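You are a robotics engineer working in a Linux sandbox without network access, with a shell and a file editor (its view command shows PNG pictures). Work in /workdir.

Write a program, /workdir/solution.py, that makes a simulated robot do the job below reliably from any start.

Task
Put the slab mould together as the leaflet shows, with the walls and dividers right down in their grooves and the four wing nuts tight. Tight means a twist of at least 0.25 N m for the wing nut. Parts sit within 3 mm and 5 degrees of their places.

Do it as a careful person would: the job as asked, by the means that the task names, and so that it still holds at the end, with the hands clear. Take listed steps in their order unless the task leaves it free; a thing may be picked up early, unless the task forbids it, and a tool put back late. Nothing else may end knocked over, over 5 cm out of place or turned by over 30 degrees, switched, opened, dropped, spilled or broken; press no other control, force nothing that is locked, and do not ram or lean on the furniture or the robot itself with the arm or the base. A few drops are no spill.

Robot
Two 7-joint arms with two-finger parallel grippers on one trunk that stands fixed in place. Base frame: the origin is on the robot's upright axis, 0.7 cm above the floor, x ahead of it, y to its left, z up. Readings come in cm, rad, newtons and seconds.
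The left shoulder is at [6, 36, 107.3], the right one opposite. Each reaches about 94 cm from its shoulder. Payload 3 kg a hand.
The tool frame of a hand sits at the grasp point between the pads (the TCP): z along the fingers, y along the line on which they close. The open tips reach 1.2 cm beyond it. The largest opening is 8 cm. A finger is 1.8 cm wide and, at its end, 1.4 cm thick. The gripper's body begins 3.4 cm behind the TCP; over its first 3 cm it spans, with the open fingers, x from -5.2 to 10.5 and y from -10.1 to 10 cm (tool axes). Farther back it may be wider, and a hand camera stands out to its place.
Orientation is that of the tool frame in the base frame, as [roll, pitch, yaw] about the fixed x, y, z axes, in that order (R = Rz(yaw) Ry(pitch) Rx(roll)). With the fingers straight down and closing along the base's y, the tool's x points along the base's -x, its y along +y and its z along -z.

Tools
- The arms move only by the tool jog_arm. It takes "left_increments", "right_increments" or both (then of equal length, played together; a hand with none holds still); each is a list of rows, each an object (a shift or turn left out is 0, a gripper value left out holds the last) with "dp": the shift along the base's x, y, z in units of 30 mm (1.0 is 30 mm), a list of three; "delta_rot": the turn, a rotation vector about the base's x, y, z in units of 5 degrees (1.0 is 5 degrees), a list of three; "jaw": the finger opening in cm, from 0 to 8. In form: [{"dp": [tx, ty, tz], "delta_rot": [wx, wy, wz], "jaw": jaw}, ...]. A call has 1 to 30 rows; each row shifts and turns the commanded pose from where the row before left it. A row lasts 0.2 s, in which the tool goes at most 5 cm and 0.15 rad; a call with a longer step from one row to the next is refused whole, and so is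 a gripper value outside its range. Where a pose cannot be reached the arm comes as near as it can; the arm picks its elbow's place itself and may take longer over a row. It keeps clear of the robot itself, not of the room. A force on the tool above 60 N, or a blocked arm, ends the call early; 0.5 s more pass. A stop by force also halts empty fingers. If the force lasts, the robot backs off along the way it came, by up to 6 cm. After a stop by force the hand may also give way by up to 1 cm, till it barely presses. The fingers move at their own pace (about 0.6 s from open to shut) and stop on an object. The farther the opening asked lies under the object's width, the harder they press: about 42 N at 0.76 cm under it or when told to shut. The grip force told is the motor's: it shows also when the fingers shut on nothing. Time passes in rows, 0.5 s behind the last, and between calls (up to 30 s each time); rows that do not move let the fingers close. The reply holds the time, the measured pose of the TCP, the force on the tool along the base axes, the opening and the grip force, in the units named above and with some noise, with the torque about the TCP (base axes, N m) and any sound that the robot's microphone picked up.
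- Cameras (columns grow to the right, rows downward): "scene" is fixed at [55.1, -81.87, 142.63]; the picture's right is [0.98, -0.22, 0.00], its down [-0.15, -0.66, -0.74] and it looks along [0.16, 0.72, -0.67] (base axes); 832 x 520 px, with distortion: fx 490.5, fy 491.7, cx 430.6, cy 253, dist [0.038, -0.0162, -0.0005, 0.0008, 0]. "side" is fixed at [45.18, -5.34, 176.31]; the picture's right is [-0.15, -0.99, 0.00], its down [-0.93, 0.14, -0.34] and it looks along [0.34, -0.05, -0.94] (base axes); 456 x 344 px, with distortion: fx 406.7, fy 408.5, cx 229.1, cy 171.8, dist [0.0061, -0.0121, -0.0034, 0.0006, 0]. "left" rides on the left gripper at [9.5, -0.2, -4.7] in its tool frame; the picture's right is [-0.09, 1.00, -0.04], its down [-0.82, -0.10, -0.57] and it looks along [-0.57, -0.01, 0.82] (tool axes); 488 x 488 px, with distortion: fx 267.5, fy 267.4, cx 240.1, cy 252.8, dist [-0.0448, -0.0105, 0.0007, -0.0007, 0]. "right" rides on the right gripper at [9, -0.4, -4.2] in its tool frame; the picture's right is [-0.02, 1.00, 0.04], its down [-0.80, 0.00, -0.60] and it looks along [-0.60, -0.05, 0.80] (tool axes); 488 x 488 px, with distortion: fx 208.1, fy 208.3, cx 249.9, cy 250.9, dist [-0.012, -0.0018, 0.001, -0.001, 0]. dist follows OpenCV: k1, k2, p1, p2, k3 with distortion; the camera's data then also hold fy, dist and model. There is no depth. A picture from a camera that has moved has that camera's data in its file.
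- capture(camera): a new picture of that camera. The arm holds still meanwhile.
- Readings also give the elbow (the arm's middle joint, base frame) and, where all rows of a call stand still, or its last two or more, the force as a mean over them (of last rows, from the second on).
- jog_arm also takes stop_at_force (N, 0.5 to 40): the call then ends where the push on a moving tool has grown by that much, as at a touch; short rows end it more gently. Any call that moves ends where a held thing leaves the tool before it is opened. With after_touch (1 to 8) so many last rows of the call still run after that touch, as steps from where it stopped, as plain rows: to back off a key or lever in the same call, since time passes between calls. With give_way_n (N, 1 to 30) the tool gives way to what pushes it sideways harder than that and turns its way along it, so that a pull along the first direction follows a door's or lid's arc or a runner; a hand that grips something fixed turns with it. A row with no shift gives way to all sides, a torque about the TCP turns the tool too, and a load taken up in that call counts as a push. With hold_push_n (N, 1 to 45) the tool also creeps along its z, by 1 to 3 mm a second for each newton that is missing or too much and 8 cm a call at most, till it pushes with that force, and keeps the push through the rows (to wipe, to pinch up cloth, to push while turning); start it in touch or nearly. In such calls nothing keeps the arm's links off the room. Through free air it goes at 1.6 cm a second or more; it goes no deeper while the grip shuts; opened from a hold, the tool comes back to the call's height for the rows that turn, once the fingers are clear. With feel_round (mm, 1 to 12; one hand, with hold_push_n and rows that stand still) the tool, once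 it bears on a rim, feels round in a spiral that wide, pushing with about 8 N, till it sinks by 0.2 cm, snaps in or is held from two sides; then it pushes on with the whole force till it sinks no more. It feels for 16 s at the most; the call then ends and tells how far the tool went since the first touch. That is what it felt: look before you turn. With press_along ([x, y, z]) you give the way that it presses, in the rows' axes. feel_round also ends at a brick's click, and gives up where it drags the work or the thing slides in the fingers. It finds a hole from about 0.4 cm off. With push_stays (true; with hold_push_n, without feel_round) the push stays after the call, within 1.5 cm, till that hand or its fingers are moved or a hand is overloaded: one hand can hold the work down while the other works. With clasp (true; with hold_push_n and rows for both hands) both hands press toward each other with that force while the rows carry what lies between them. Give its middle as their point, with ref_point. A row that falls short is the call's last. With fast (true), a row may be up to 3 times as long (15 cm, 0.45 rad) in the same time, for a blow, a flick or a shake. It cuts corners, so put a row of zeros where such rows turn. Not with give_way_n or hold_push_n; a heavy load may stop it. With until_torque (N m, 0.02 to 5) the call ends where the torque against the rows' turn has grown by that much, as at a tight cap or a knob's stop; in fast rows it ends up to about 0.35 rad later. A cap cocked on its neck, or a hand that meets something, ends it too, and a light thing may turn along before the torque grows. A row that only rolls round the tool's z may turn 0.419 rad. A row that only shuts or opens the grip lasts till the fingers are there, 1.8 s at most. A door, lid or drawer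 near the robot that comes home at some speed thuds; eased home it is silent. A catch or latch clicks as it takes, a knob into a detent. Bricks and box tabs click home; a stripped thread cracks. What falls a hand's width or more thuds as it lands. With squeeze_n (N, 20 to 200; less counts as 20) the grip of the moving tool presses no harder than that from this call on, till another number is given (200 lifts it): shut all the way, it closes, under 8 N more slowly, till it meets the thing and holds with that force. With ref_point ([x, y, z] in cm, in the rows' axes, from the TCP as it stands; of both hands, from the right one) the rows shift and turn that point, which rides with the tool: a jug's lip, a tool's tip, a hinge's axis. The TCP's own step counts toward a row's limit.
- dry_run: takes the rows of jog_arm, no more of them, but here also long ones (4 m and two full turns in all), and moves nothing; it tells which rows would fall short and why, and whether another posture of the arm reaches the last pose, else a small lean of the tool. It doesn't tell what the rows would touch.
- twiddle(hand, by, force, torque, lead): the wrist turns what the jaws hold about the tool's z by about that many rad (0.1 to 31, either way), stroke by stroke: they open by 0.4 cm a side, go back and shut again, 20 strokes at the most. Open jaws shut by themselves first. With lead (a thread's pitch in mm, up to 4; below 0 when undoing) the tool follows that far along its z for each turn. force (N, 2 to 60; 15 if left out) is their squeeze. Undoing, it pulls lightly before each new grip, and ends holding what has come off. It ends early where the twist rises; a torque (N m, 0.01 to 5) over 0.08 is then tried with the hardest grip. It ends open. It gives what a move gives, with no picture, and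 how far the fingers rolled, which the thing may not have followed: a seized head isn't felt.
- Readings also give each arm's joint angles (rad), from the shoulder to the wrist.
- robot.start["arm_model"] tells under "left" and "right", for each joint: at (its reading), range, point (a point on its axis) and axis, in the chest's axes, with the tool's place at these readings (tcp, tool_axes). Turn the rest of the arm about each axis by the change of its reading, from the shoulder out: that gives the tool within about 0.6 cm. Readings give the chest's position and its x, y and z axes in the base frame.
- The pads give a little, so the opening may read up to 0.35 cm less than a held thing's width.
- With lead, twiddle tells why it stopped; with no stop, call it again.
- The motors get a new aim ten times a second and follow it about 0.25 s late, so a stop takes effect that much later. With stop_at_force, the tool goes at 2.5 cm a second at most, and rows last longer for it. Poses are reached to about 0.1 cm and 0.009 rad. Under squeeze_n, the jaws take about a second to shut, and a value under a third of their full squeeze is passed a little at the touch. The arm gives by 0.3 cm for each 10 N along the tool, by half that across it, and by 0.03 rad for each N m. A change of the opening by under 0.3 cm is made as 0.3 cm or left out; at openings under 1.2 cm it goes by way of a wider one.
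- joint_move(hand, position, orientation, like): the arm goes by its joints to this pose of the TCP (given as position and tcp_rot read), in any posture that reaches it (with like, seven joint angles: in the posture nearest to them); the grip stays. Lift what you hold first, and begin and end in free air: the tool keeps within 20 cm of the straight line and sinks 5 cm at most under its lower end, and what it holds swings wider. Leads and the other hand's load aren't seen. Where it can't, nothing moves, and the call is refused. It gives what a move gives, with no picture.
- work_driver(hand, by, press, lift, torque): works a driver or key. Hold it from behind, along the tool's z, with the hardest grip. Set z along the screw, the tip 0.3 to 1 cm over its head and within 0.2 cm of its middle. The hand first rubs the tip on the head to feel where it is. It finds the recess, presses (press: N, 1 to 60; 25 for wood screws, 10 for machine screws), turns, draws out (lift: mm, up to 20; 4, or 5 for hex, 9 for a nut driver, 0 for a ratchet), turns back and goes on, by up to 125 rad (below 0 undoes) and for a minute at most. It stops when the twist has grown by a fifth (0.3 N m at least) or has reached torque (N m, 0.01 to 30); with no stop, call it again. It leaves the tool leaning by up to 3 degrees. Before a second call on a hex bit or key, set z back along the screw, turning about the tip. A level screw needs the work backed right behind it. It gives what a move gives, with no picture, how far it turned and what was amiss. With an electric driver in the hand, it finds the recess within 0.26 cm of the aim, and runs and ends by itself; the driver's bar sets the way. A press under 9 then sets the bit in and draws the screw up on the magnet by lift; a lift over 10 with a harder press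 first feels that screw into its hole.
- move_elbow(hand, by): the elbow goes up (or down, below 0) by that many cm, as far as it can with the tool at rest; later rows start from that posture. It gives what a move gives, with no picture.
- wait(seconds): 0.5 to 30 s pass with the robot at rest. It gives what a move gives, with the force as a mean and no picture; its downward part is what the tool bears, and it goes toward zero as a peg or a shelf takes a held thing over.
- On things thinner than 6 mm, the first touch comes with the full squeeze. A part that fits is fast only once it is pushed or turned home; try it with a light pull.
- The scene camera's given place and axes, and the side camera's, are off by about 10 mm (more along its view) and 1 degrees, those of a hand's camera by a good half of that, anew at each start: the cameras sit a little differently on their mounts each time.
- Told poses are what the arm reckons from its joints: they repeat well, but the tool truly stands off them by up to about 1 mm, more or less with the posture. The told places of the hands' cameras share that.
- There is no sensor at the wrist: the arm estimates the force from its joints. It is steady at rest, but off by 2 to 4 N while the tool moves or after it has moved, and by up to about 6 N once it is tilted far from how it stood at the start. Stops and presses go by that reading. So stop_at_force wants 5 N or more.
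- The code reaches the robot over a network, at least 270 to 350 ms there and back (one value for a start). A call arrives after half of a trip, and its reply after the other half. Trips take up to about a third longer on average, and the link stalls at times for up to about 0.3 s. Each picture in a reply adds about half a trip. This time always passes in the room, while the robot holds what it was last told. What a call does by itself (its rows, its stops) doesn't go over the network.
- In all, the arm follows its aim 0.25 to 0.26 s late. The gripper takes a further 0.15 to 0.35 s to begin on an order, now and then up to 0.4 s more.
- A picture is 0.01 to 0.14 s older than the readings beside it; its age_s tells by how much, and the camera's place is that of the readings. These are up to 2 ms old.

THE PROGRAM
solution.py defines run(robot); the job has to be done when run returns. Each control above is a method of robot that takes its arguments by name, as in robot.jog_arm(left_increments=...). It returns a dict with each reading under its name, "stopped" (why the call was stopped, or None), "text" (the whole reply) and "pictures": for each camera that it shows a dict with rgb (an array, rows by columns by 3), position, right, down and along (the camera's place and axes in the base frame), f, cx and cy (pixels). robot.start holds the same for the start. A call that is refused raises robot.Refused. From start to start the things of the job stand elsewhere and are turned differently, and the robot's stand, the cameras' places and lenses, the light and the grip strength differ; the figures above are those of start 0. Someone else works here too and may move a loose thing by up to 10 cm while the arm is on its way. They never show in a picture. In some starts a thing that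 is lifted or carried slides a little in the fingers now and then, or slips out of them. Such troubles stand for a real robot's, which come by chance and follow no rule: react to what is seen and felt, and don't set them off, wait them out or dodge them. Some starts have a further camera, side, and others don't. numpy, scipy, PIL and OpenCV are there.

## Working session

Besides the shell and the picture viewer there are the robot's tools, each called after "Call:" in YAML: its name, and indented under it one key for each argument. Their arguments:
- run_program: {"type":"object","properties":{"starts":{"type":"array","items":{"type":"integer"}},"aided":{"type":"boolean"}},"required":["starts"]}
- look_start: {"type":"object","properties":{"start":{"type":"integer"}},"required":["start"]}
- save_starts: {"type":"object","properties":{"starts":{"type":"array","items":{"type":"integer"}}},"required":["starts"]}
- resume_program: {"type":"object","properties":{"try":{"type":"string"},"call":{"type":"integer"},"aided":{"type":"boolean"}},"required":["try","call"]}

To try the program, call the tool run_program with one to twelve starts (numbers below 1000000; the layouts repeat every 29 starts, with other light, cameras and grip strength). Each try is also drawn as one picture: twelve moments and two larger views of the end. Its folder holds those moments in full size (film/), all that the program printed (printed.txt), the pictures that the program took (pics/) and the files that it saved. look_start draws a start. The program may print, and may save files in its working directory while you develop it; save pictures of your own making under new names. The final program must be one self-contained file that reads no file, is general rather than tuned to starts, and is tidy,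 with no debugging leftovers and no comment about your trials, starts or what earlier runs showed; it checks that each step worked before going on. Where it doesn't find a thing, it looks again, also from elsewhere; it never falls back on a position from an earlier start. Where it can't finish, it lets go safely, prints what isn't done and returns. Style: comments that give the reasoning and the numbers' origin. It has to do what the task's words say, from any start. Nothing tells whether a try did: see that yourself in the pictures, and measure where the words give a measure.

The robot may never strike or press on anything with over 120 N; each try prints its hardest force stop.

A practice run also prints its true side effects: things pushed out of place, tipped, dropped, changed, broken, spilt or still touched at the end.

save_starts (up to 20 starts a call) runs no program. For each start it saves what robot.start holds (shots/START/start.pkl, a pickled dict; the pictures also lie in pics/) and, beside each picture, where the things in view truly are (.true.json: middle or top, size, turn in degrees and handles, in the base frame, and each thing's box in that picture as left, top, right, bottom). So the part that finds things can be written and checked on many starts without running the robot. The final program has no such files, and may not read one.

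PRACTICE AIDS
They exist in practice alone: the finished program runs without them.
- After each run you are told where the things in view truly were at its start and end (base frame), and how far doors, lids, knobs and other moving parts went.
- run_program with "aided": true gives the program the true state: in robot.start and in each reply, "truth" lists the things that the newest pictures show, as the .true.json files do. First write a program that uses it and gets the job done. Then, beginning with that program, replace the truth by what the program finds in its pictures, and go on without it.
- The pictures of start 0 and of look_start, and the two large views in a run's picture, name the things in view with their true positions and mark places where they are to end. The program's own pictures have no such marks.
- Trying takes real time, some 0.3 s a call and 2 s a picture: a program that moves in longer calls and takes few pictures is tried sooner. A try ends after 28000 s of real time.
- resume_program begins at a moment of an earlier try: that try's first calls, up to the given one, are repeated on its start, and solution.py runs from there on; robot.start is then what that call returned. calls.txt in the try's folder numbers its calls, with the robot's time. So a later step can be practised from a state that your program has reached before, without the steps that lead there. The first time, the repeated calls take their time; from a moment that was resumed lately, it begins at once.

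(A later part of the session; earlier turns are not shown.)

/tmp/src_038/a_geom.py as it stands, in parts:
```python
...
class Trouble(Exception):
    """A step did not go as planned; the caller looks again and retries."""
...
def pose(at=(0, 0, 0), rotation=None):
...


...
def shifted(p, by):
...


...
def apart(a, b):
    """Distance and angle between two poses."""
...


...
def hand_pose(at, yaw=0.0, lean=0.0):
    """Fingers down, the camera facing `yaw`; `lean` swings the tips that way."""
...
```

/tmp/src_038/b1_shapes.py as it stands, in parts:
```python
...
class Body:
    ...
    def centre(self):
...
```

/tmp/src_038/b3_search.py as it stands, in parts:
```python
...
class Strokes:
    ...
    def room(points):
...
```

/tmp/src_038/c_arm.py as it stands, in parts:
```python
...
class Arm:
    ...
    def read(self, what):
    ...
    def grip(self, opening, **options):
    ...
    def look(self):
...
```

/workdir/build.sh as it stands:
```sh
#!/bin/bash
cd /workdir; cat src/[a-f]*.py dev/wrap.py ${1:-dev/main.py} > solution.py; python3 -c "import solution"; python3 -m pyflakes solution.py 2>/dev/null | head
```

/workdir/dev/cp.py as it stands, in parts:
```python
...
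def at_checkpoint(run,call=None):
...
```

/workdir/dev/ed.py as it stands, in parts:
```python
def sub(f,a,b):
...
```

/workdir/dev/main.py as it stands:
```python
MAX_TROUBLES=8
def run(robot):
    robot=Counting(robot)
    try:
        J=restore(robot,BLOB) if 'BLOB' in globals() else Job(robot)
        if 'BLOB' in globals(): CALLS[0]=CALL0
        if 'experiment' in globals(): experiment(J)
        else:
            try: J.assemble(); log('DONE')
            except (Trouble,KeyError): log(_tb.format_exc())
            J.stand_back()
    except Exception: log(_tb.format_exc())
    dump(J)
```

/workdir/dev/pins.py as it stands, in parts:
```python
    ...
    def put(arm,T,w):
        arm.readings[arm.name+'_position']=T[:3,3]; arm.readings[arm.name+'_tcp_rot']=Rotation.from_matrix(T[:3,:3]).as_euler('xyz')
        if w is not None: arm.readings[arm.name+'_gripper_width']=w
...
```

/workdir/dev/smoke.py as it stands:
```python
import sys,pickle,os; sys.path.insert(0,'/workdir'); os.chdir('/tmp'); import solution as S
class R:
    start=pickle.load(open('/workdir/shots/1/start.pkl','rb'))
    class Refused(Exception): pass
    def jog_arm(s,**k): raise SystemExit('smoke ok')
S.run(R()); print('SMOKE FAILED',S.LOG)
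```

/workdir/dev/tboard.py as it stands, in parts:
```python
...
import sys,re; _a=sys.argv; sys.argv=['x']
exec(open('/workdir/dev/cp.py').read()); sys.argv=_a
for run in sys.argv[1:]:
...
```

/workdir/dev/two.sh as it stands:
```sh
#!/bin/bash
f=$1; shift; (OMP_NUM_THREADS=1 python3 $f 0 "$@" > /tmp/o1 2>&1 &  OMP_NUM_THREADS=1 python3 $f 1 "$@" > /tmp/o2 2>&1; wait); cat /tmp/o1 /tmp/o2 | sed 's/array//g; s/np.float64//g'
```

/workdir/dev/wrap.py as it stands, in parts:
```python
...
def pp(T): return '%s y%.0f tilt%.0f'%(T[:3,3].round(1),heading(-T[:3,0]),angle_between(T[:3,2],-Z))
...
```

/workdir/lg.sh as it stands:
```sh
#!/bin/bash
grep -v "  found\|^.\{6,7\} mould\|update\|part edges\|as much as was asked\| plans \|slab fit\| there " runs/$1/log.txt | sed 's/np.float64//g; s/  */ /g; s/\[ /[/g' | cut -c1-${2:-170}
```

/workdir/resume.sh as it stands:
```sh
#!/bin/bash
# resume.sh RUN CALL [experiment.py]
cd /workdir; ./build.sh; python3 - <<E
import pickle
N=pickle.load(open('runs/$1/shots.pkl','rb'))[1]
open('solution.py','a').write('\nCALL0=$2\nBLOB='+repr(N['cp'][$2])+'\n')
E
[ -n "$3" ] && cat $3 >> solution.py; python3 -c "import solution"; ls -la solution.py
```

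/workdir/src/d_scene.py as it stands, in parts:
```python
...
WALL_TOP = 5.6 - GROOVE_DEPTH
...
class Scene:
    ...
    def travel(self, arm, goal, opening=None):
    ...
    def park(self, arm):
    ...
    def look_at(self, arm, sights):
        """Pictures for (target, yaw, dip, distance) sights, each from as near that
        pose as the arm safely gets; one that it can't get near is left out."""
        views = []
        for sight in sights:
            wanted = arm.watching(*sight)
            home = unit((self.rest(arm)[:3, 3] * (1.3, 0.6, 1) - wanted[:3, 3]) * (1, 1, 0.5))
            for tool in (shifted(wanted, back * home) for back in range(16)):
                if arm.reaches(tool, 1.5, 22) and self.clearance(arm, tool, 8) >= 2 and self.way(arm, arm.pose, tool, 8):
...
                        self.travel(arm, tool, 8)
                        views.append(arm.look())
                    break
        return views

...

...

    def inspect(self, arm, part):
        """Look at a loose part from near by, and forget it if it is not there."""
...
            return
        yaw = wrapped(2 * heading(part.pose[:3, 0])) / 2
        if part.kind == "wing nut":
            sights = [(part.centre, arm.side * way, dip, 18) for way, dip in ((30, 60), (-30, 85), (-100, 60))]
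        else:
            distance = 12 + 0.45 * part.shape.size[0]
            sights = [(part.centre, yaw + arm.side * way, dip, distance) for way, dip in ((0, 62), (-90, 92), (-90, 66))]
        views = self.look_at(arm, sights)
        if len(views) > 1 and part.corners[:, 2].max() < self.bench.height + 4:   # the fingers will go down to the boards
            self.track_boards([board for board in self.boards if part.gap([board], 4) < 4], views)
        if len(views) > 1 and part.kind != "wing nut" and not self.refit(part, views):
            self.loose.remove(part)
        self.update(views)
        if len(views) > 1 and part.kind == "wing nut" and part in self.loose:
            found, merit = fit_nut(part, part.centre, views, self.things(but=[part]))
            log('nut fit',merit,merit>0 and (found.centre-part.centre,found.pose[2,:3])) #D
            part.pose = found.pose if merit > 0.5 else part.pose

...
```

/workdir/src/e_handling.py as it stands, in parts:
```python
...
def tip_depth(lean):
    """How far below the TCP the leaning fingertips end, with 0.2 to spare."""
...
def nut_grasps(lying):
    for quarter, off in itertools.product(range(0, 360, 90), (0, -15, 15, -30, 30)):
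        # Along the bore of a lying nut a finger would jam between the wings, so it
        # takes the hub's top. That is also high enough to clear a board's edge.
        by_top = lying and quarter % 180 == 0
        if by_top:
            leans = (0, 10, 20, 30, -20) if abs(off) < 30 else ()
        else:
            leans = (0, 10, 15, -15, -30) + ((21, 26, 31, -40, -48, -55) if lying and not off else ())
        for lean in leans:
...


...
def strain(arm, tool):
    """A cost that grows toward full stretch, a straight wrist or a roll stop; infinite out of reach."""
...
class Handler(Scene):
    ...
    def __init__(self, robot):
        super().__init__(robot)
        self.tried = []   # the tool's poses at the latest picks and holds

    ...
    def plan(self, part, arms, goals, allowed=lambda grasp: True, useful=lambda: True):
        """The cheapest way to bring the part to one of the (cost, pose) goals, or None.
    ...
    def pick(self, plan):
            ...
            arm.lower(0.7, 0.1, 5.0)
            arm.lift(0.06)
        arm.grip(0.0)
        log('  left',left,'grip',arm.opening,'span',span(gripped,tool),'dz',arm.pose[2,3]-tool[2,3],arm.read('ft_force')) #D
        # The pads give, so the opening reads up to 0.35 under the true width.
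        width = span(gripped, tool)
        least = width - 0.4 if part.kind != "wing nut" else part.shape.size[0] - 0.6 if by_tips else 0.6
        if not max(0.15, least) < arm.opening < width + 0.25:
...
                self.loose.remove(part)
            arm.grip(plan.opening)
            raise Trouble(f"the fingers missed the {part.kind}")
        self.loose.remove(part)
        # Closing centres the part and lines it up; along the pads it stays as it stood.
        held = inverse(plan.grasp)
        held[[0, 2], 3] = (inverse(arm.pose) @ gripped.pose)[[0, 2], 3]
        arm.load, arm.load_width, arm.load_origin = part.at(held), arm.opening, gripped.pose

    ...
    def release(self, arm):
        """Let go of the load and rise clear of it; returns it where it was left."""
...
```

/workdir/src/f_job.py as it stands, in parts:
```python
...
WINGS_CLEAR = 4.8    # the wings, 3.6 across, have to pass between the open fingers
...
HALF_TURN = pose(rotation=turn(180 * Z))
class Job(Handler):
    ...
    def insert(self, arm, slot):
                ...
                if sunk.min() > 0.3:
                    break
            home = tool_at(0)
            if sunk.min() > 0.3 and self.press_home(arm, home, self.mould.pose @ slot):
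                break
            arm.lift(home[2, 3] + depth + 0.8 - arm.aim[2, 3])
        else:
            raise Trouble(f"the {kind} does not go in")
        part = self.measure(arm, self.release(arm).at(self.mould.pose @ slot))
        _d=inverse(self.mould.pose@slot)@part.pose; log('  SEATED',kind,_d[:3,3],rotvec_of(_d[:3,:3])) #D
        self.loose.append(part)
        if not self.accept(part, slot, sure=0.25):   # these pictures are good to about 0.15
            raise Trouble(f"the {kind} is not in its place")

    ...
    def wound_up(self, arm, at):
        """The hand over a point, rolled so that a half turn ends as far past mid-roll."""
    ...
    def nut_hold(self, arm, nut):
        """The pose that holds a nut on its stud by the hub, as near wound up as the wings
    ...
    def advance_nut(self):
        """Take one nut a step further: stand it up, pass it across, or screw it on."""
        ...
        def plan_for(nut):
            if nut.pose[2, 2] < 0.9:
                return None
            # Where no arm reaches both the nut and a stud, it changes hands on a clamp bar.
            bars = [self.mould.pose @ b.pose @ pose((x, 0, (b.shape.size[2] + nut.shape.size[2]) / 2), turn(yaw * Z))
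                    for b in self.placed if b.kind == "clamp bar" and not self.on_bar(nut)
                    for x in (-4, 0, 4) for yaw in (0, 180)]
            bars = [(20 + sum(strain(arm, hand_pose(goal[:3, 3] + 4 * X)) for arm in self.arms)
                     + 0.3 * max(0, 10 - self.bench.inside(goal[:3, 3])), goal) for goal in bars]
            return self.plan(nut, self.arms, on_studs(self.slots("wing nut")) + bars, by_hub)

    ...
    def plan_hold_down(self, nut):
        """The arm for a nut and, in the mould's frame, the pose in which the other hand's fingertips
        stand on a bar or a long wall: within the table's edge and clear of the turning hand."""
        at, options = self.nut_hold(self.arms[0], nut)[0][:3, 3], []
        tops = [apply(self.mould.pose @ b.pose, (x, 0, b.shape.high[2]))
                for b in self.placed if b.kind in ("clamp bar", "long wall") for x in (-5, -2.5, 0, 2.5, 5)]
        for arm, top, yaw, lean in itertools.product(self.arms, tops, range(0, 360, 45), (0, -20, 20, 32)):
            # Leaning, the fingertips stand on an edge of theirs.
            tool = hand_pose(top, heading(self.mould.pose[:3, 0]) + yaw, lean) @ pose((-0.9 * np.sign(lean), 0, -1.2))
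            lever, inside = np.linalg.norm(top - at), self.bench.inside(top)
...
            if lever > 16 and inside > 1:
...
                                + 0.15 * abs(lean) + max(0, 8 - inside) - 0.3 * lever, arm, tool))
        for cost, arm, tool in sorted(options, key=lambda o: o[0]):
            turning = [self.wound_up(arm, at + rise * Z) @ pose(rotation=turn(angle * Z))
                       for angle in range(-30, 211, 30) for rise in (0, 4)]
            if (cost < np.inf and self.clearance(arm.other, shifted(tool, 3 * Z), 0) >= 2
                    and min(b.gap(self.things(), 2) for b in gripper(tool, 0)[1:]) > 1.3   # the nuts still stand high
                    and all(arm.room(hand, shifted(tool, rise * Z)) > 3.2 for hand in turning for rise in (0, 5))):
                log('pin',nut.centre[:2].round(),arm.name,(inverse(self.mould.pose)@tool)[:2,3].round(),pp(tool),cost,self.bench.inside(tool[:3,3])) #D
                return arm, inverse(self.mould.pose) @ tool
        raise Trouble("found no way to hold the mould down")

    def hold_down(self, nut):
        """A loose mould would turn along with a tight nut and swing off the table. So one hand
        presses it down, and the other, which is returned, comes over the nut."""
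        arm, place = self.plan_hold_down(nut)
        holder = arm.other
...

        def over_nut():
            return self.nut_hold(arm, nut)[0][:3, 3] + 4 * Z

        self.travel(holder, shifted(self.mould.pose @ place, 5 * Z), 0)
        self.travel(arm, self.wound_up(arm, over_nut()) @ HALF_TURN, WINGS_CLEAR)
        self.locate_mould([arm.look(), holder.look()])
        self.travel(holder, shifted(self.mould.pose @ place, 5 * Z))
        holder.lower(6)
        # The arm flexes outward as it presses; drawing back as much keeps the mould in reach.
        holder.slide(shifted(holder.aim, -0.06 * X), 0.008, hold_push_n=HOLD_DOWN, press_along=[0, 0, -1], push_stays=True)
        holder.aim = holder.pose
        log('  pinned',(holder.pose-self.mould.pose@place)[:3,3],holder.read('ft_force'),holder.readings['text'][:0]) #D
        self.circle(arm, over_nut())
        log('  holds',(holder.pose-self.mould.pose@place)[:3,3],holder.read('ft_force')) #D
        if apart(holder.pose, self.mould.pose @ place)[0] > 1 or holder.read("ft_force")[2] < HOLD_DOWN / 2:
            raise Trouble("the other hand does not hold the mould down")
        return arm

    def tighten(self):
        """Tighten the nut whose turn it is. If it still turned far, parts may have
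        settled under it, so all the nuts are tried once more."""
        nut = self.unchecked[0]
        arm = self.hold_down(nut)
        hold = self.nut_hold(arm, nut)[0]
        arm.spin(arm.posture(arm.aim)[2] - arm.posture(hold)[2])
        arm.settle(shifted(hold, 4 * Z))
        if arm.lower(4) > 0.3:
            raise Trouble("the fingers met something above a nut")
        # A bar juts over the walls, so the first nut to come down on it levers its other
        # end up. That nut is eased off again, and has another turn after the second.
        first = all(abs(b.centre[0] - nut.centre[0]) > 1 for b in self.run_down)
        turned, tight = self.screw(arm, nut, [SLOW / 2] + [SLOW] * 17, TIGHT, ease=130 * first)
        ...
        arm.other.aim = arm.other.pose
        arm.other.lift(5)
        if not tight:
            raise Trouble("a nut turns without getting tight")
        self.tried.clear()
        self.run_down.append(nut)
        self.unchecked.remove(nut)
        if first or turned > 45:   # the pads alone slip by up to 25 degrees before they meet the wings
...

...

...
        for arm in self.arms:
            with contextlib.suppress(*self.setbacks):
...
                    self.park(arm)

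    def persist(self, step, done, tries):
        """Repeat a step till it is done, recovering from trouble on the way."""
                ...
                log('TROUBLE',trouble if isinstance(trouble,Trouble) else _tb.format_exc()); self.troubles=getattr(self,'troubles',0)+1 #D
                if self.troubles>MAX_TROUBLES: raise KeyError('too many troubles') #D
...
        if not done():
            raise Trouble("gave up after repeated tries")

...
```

```bash
cd /workdir; export OMP_NUM_THREADS=1; cat > /tmp/e.py <<'EOF'
exec(open('dev/ed.py').read())
sub('d_','''                    self.travel(arm, tool, 8)
                    views.append(arm.look())
                    break
''','''                    with contextlib.suppress(Trouble):
                        self.travel(arm, tool, 8)
                        views.append(arm.look())
                    break
''')
sub('d_','''    def inspect(self, arm, part):
        """Look at a loose part from near by, and forget it if it is not there."""
''','''    def on_bar(self, part):
        return part.kind == "wing nut" and part.centre[2] > self.mould.centre[2] + WALL_TOP

    def inspect(self, arm, part):
        """Look at a loose part from near by, and forget it if it is not there."""
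        if self.on_bar(part):   # brass is hard to tell from wood; the hand that set it there knows better
            return
''')
sub('e_','''            arm.grip(plan.opening)
            raise Trouble(f"the fingers missed''','''            if self.on_bar(part) and arm.opening < 0.15:
                self.loose.remove(part)
            arm.grip(plan.opening)
            raise Trouble(f"the fingers missed''')
sub('e_','''            for aside in (0,) if lean else (0, -0.6, 0.6):
                yield (5 * by_top + 0.2 * abs(lean) + (0.25 if lying else 0.15) * abs(off) + 8 * abs(aside),
                       hand_pose((tip_depth(lean) + 0.7 * by_top) * Z, quarter + off, lean) @ pose(aside * X))
''','''            for aside, rise in [(0, 0)] + ([] if lean else [(-0.6, 0), (0.6, 0)] + [(0, 0.2)] * (not lying)):
                yield (5 * by_top + 0.2 * abs(lean) + (0.25 if lying else 0.15) * abs(off) + 8 * (abs(aside) + rise),
                       hand_pose((tip_depth(lean) + 0.7 * by_top + rise) * Z, quarter + off, lean) @ pose(aside * X))
''')
sub('f_','''b.kind == "clamp bar" and nut.centre[2] < self.mould.centre[2] + WALL_TOP''','''b.kind == "clamp bar" and not self.on_bar(nut)''')
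sub('f_','''            if lever > 16 and inside > 1:
                options.append((strain(arm, self.wound_up(arm, at)) + strain(arm.other, tool)
                                + 0.15 * abs(lean) + max(0, 8 - inside) - 0.3 * lever, arm, tool))
''','''            failures = sum(np.all(np.less(apart(tool, old), (3, 50))) for old in self.tried)
            if lever > 16 and inside > 1:
                options.append((strain(arm, self.wound_up(arm, at)) + strain(arm.other, tool) + 4 * failures
                                + 0.15 * abs(lean) + max(0, 8 - inside) - 0.3 * lever, arm, tool))
''')
sub('f_','''        holder = arm.other

''','''        holder = arm.other
        self.tried.append(self.mould.pose @ place)

''')
sub('f_','''        self.run_down.append(nut)
''','''        self.tried.clear()
        self.run_down.append(nut)
''')
sub('e_','''# the tool's poses at the latest picks''','''# the tool's poses at the latest picks and holds''')
sub('f_','''    def persist(self, step, done, tries):''','''    def park_empty_hands(self):
        for arm in self.arms:
            with contextlib.suppress(*self.setbacks):
                if not arm.load:
                    self.park(arm)

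    def persist(self, step, done, tries):''')
sub('f_','''raise KeyError('too many troubles') #D
''','''raise KeyError('too many troubles') #D
                self.park_empty_hands()   # from there they take other ways than the one that just failed
''')
sub('f_','''                    self.release(arm)
                self.park(arm)
''','''                    self.release(arm)
        self.park_empty_hands()
''')
EOF
grep -q "def on_bar" src/d_scene.py || python3 /tmp/e.py; ./build.sh; cat > /tmp/a.py <<'EOF'
exec(open('/workdir/dev/cp.py').read())
J=at_checkpoint('038_start297',882)
def pick(p): print('pick',p.arm.name,p.cost,p.opening,pp(p.part.pose@p.grasp),p.goal[:3,3]); raise KeyError
J.pick=pick
try: J.advance_nut()
except KeyError: pass
J=at_checkpoint('038_start312',731); L,R=J.arms
def put(a,T):
    a.readings[a.name+'_position']=T[:3,3]; a.readings[a.name+'_tcp_rot']=Rotation.from_matrix(T[:3,:3]).as_euler('xyz'); a.aim=T
for a in J.arms:
    def follow(path,jaw=None,a=a):
        if path: print('  ',a.name,len(path),'->',pp(path[-1]),'least room %.2f'%min(a.room(p,a.other.pose) for p in path)); put(a,path[-1])
    a.follow=follow
J.mind_elbow=lambda *a:0
for k in range(3):
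    J.park_empty_hands(); nut=J.unchecked[0]
    arm,place=J.plan_hold_down(nut); J.tried.append(J.mould.pose@place)
    J.travel(arm.other,shifted(J.mould.pose@place,5*Z),0); J.travel(arm,J.wound_up(arm,J.nut_hold(arm,nut)[0][:3,3]+4*Z)@HALF_TURN,WINGS_CLEAR)
EOF
python3 /tmp/a.py; grep -l "would meet" runs/0{2,3}*/log.txt; grep -h "out of reach" runs/03[1278]*/log.txt | sed 's/.*(row [0-9]*: //; s/short by.*//' | sort | uniq -c
```

```text
pick right 3.3142857142857145 2.950309447887578 [65.7  8.1 84.7] y173 tilt0 [ 73.524 -16.236  85.389]
   left 22 -> [45.  40.  99.3] y-0 tilt0 least room 2.44
   right 23 -> [ 45.  -50.   99.3] y-0 tilt0 least room 6.00
pin [-11.  10.] right [11. -5.] [72.8  9.8 82.5] y-62 tilt0 -7.76 19.97
   left 22 -> [72.8  9.8 87.5] y-62 tilt0 least room 6.00
   right 24 -> [52.4 -6.1 86.9] y-12 tilt0 least room 4.25
   left 22 -> [45.  40.  99.3] y-0 tilt0 least room 4.25
   right 24 -> [ 45.  -50.   99.3] y-0 tilt0 least room 6.00
pin [-11.  10.] right [11. -3.] [70.4 10.5 82.5] y-152 tilt0 -7.36 17.53
   left 24 -> [70.4 10.5 87.5] y-152 tilt0 least room 6.00
   right 24 -> [52.4 -6.1 86.9] y-12 tilt0 least room 4.29
   left 24 -> [45.  40.  99.3] y-0 tilt0 least room 4.03
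   right 24 -> [ 45.  -50.   99.3] y-0 tilt0 least room 6.00
pin [-11.  10.] right [10. -2.] [70.  10.3 82.7] y28 tilt20 -4.36 17.16
   left 21 -> [70.  10.3 87.7] y28 tilt20 least room 6.00
   right 24 -> [52.4 -6.1 86.9] y-12 tilt0 least room 4.63
runs/038_start312/log.txt
      8 the arm would meet the other arm; 
```

```bash
cd /workdir; export OMP_NUM_THREADS=1; grep -h " shove \|handover\|TROUBLE" runs/038_start278/log.txt | sed 's/np.float64//g; s/  */ /g' | cut -c1-130; for s in 278 280 290 292 294 299 310 314 316 318; do echo $s $(grep -h " NUT " runs/038_start$s/log.txt | sed 's/.*\] \(left\|right\) //; s/ \[.*//' | sed 's/ True/T/; s/ False/F/' | tr '\n' ' '); done; ./build.sh; python3 dev/smoke.py | tail -2; rm -rf /tmp/src_039; cp -r src /tmp/src_039
```

```text
 651.2 TROUBLE the right hand did not arrive: stopped in row 2 (right hand): the held thing left the tool; the commanded pose is n
 822.5 TROUBLE the right hand did not arrive: stopped in row 4 (right hand): the held thing left the tool; the commanded pose is n
1660.3 TROUBLE the left hand did not arrive: stopped in row 22 (left hand): the held thing left the tool; the commanded pose is no
278 869T 806T 844T 936T 80T 21T 69T 2T 4T 4T 18T
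280 703T 677T 788T 606T 50T 97T 6T 1T 24T 17T
290 758T 785T 1181T 678T 57T 63T 2T 2T 5T 13T
292 851T 840T 831T 842T 90T 79T 6T 2T 3T 4T
294 1152T 427T 372T 968T 43T 128T 1T 1T 12T 3T
299 2043T 653T 699T 1620T 52T 155T 2T 0T 3T 6T
310 908T 914T 831T 977T 96T 56T 1T 2T 5T 0T
314 652T 628T 643T 630T 93T 102T 14T 6T 9T 9T
316 1456T 1882T 2037T 1165T 64T 78T 3T 1T 4T 12T
318 541T 1226T 92T 509T 104T 67T 850T 0T 3T 5T 0Tsmoke ok
```

```bash
cd /workdir && cat dev/x10.py; ./resume.sh 037_start278 341 dev/x10.py; sed -n 340,343p runs/037_start278/calls.txt | cut -c1-120
```

```text
def experiment(J):
    n=len(J.placed)
    J.persist(J.next_step,lambda:len(J.placed)>n,5)
-rw-r--r-- 1 agent agent 361884 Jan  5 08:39 solution.py
340 858.0 s jog_arm
341 858.4 s capture
342 868.6 s jog_arm
343 869.0 s capture
```

Call:
resume_program:
  try: "037_start278"
  call: 341
  aided: false

```text
start 278: the program ran to its end; ended at 1017 s after 58 calls; force stops 0; side effects: none; picture: runs/039_start278/film.png
truly, at the start (base frame, cm): slab mould base middle [73.4, -4.1, 78.8], turned -3.0 degrees; long mould wall middle [73.3, 35.9, 77.7], turned 172.0 degrees; short mould wall middle [77.5, 25.2, 77.7], turned 172.0 degrees; long white divider middle [77.6, -23.3, 77.4], turned -176.0 degrees; short blue divider middle [75.9, -31.4, 77.4], turned 8.0 degrees; clamp bar middle [74.1, -39.4, 75.7], turned 176.0 degrees; long mould wall middle [72.6, 31.2, 77.7], turned 172.0 degrees; short mould wall middle [76.9, 20.4, 77.7], turned -8.0 degrees; long white divider middle [76.3, -27.4, 77.4], turned -177.0 degrees; short blue divider middle [75.5, -35.4, 77.4], turned 175.0 degrees; clamp bar middle [74.7, -43.4, 75.7], turned 175.0 degrees; wing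 nut middle [67.7, 26.4, 75.8], turned -96.0 degrees; wing nut middle [64.8, 23.9, 76.0], turned 130.0 degrees; wing nut middle [55.4, 25.4, 75.0], turned 101.0 degrees; wing nut middle [63.6, 15.7, 75.0], turned -175.0 degrees; wall board middle [72.2, 28.3, 75.3], turned -98.0 degrees
truly, at the end (base frame, cm): slab mould base middle [65.5, -0.2, 78.8], turned -2.0 degrees; long mould wall middle [65.1, -8.2, 78.6], turned -2.0 degrees; short mould wall middle [76.3, -0.6, 78.6], turned 88.0 degrees; long white divider middle [65.4, -2.7, 78.8], turned 178.0 degrees; short blue divider middle [69.0, -0.4, 78.8], turned -93.0 degrees; clamp bar middle [74.1, -39.4, 75.7], turned 176.0 degrees; long mould wall middle [65.8, 7.7, 78.6], turned 178.0 degrees; short mould wall middle [54.7, 0.2, 78.6], turned -92.0 degrees; long white divider middle [65.6, 2.3, 78.8], turned 178.0 degrees; short blue divider middle [62.0, 0.0, 78.8], turned -92.0 degrees; clamp bar middle [74.7, -43.4, 75.7], turned 174.0 degrees; wing nut middle [67.7, 26.6, 75.7], turned -96.0 degrees; wing nut middle [64.8, 23.9, 76.0], turned 130.0 degrees; wing nut middle [55.4, 25.4, 75.0], turned 101.0 degrees; wing nut middle [63.6, 15.7, 75.0], turned -175.0 degrees; wall board middle [72.2, 28.3, 75.3], turned -98.0 degrees
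```

```bash
cd /workdir; export OMP_NUM_THREADS=1; ./lg.sh 039_start278 150 | grep -v "in hand\|hover" | head -30; ./build.sh; grep -c "^BLOB=" solution.py; python3 dev/smoke.py | tail -1
```

```text
 0.0 CHECKPOINT 341 ('blue divider',) cpu 1
 872.3 WALL [0. 0.01 -0.02] 0.93 3
 872.3 WALL [-0.05 -0.09 -0.02] 0.86 3
 887.3 board [0.02 0.04] 0.10 [0.54, 0.49, 0.43] [75.81 -32.72]
 887.3 shove blue divider 88 18.99 [70.6 -18.2 76.5] y84 tilt1 [-15.62 1.55]
 913.3 CHECKPOINT 358 ('blue divider',) cpu 9
 926.5 board [0.05 -0.08] 0.30 [0.57, 0.52, 0.47] [75.73 -32.76]
 926.5 meet blue divider 1.99 [6.64 1.19 -0.01] 2.47 [-3.99 0. 1.14] 36
 934.8 pick left blue divider [48.4 -15.8 75.4] y-5 tilt4 off [6.64 1.19 -0.01] open 6.09 cost 1.99
 952.5 left -0.05 grip 4.61 span 4.69 dz -0.65 [-0.3 1.1 0.5]
 954.0 elbow left 2.35 0.62 2
 978.8 handover [70.3 2.1 93.8] y-165 tilt45 [60.3 -1.8 94.3] y15 tilt45 (0.04213343700161403, 0.39098934320292006) 0.40 4.61 [-0.2 -1.8 2.3]
 982.7 vantage [75.3 11.1 93.5] y-120 tilt44 0.05
1005.2 entered [0.68 0.68] off [-0.03 0.02] [-0.08 0.02 0.08] [-0.4 -2.4 2. ]
1012.4 pressed 0.10 [-1.4 -0.5 1.6]
1015.7 SEATED blue divider [-0.02 -0.04 -0.01] [0.01 0.09 -0.03]
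0smoke ok
```

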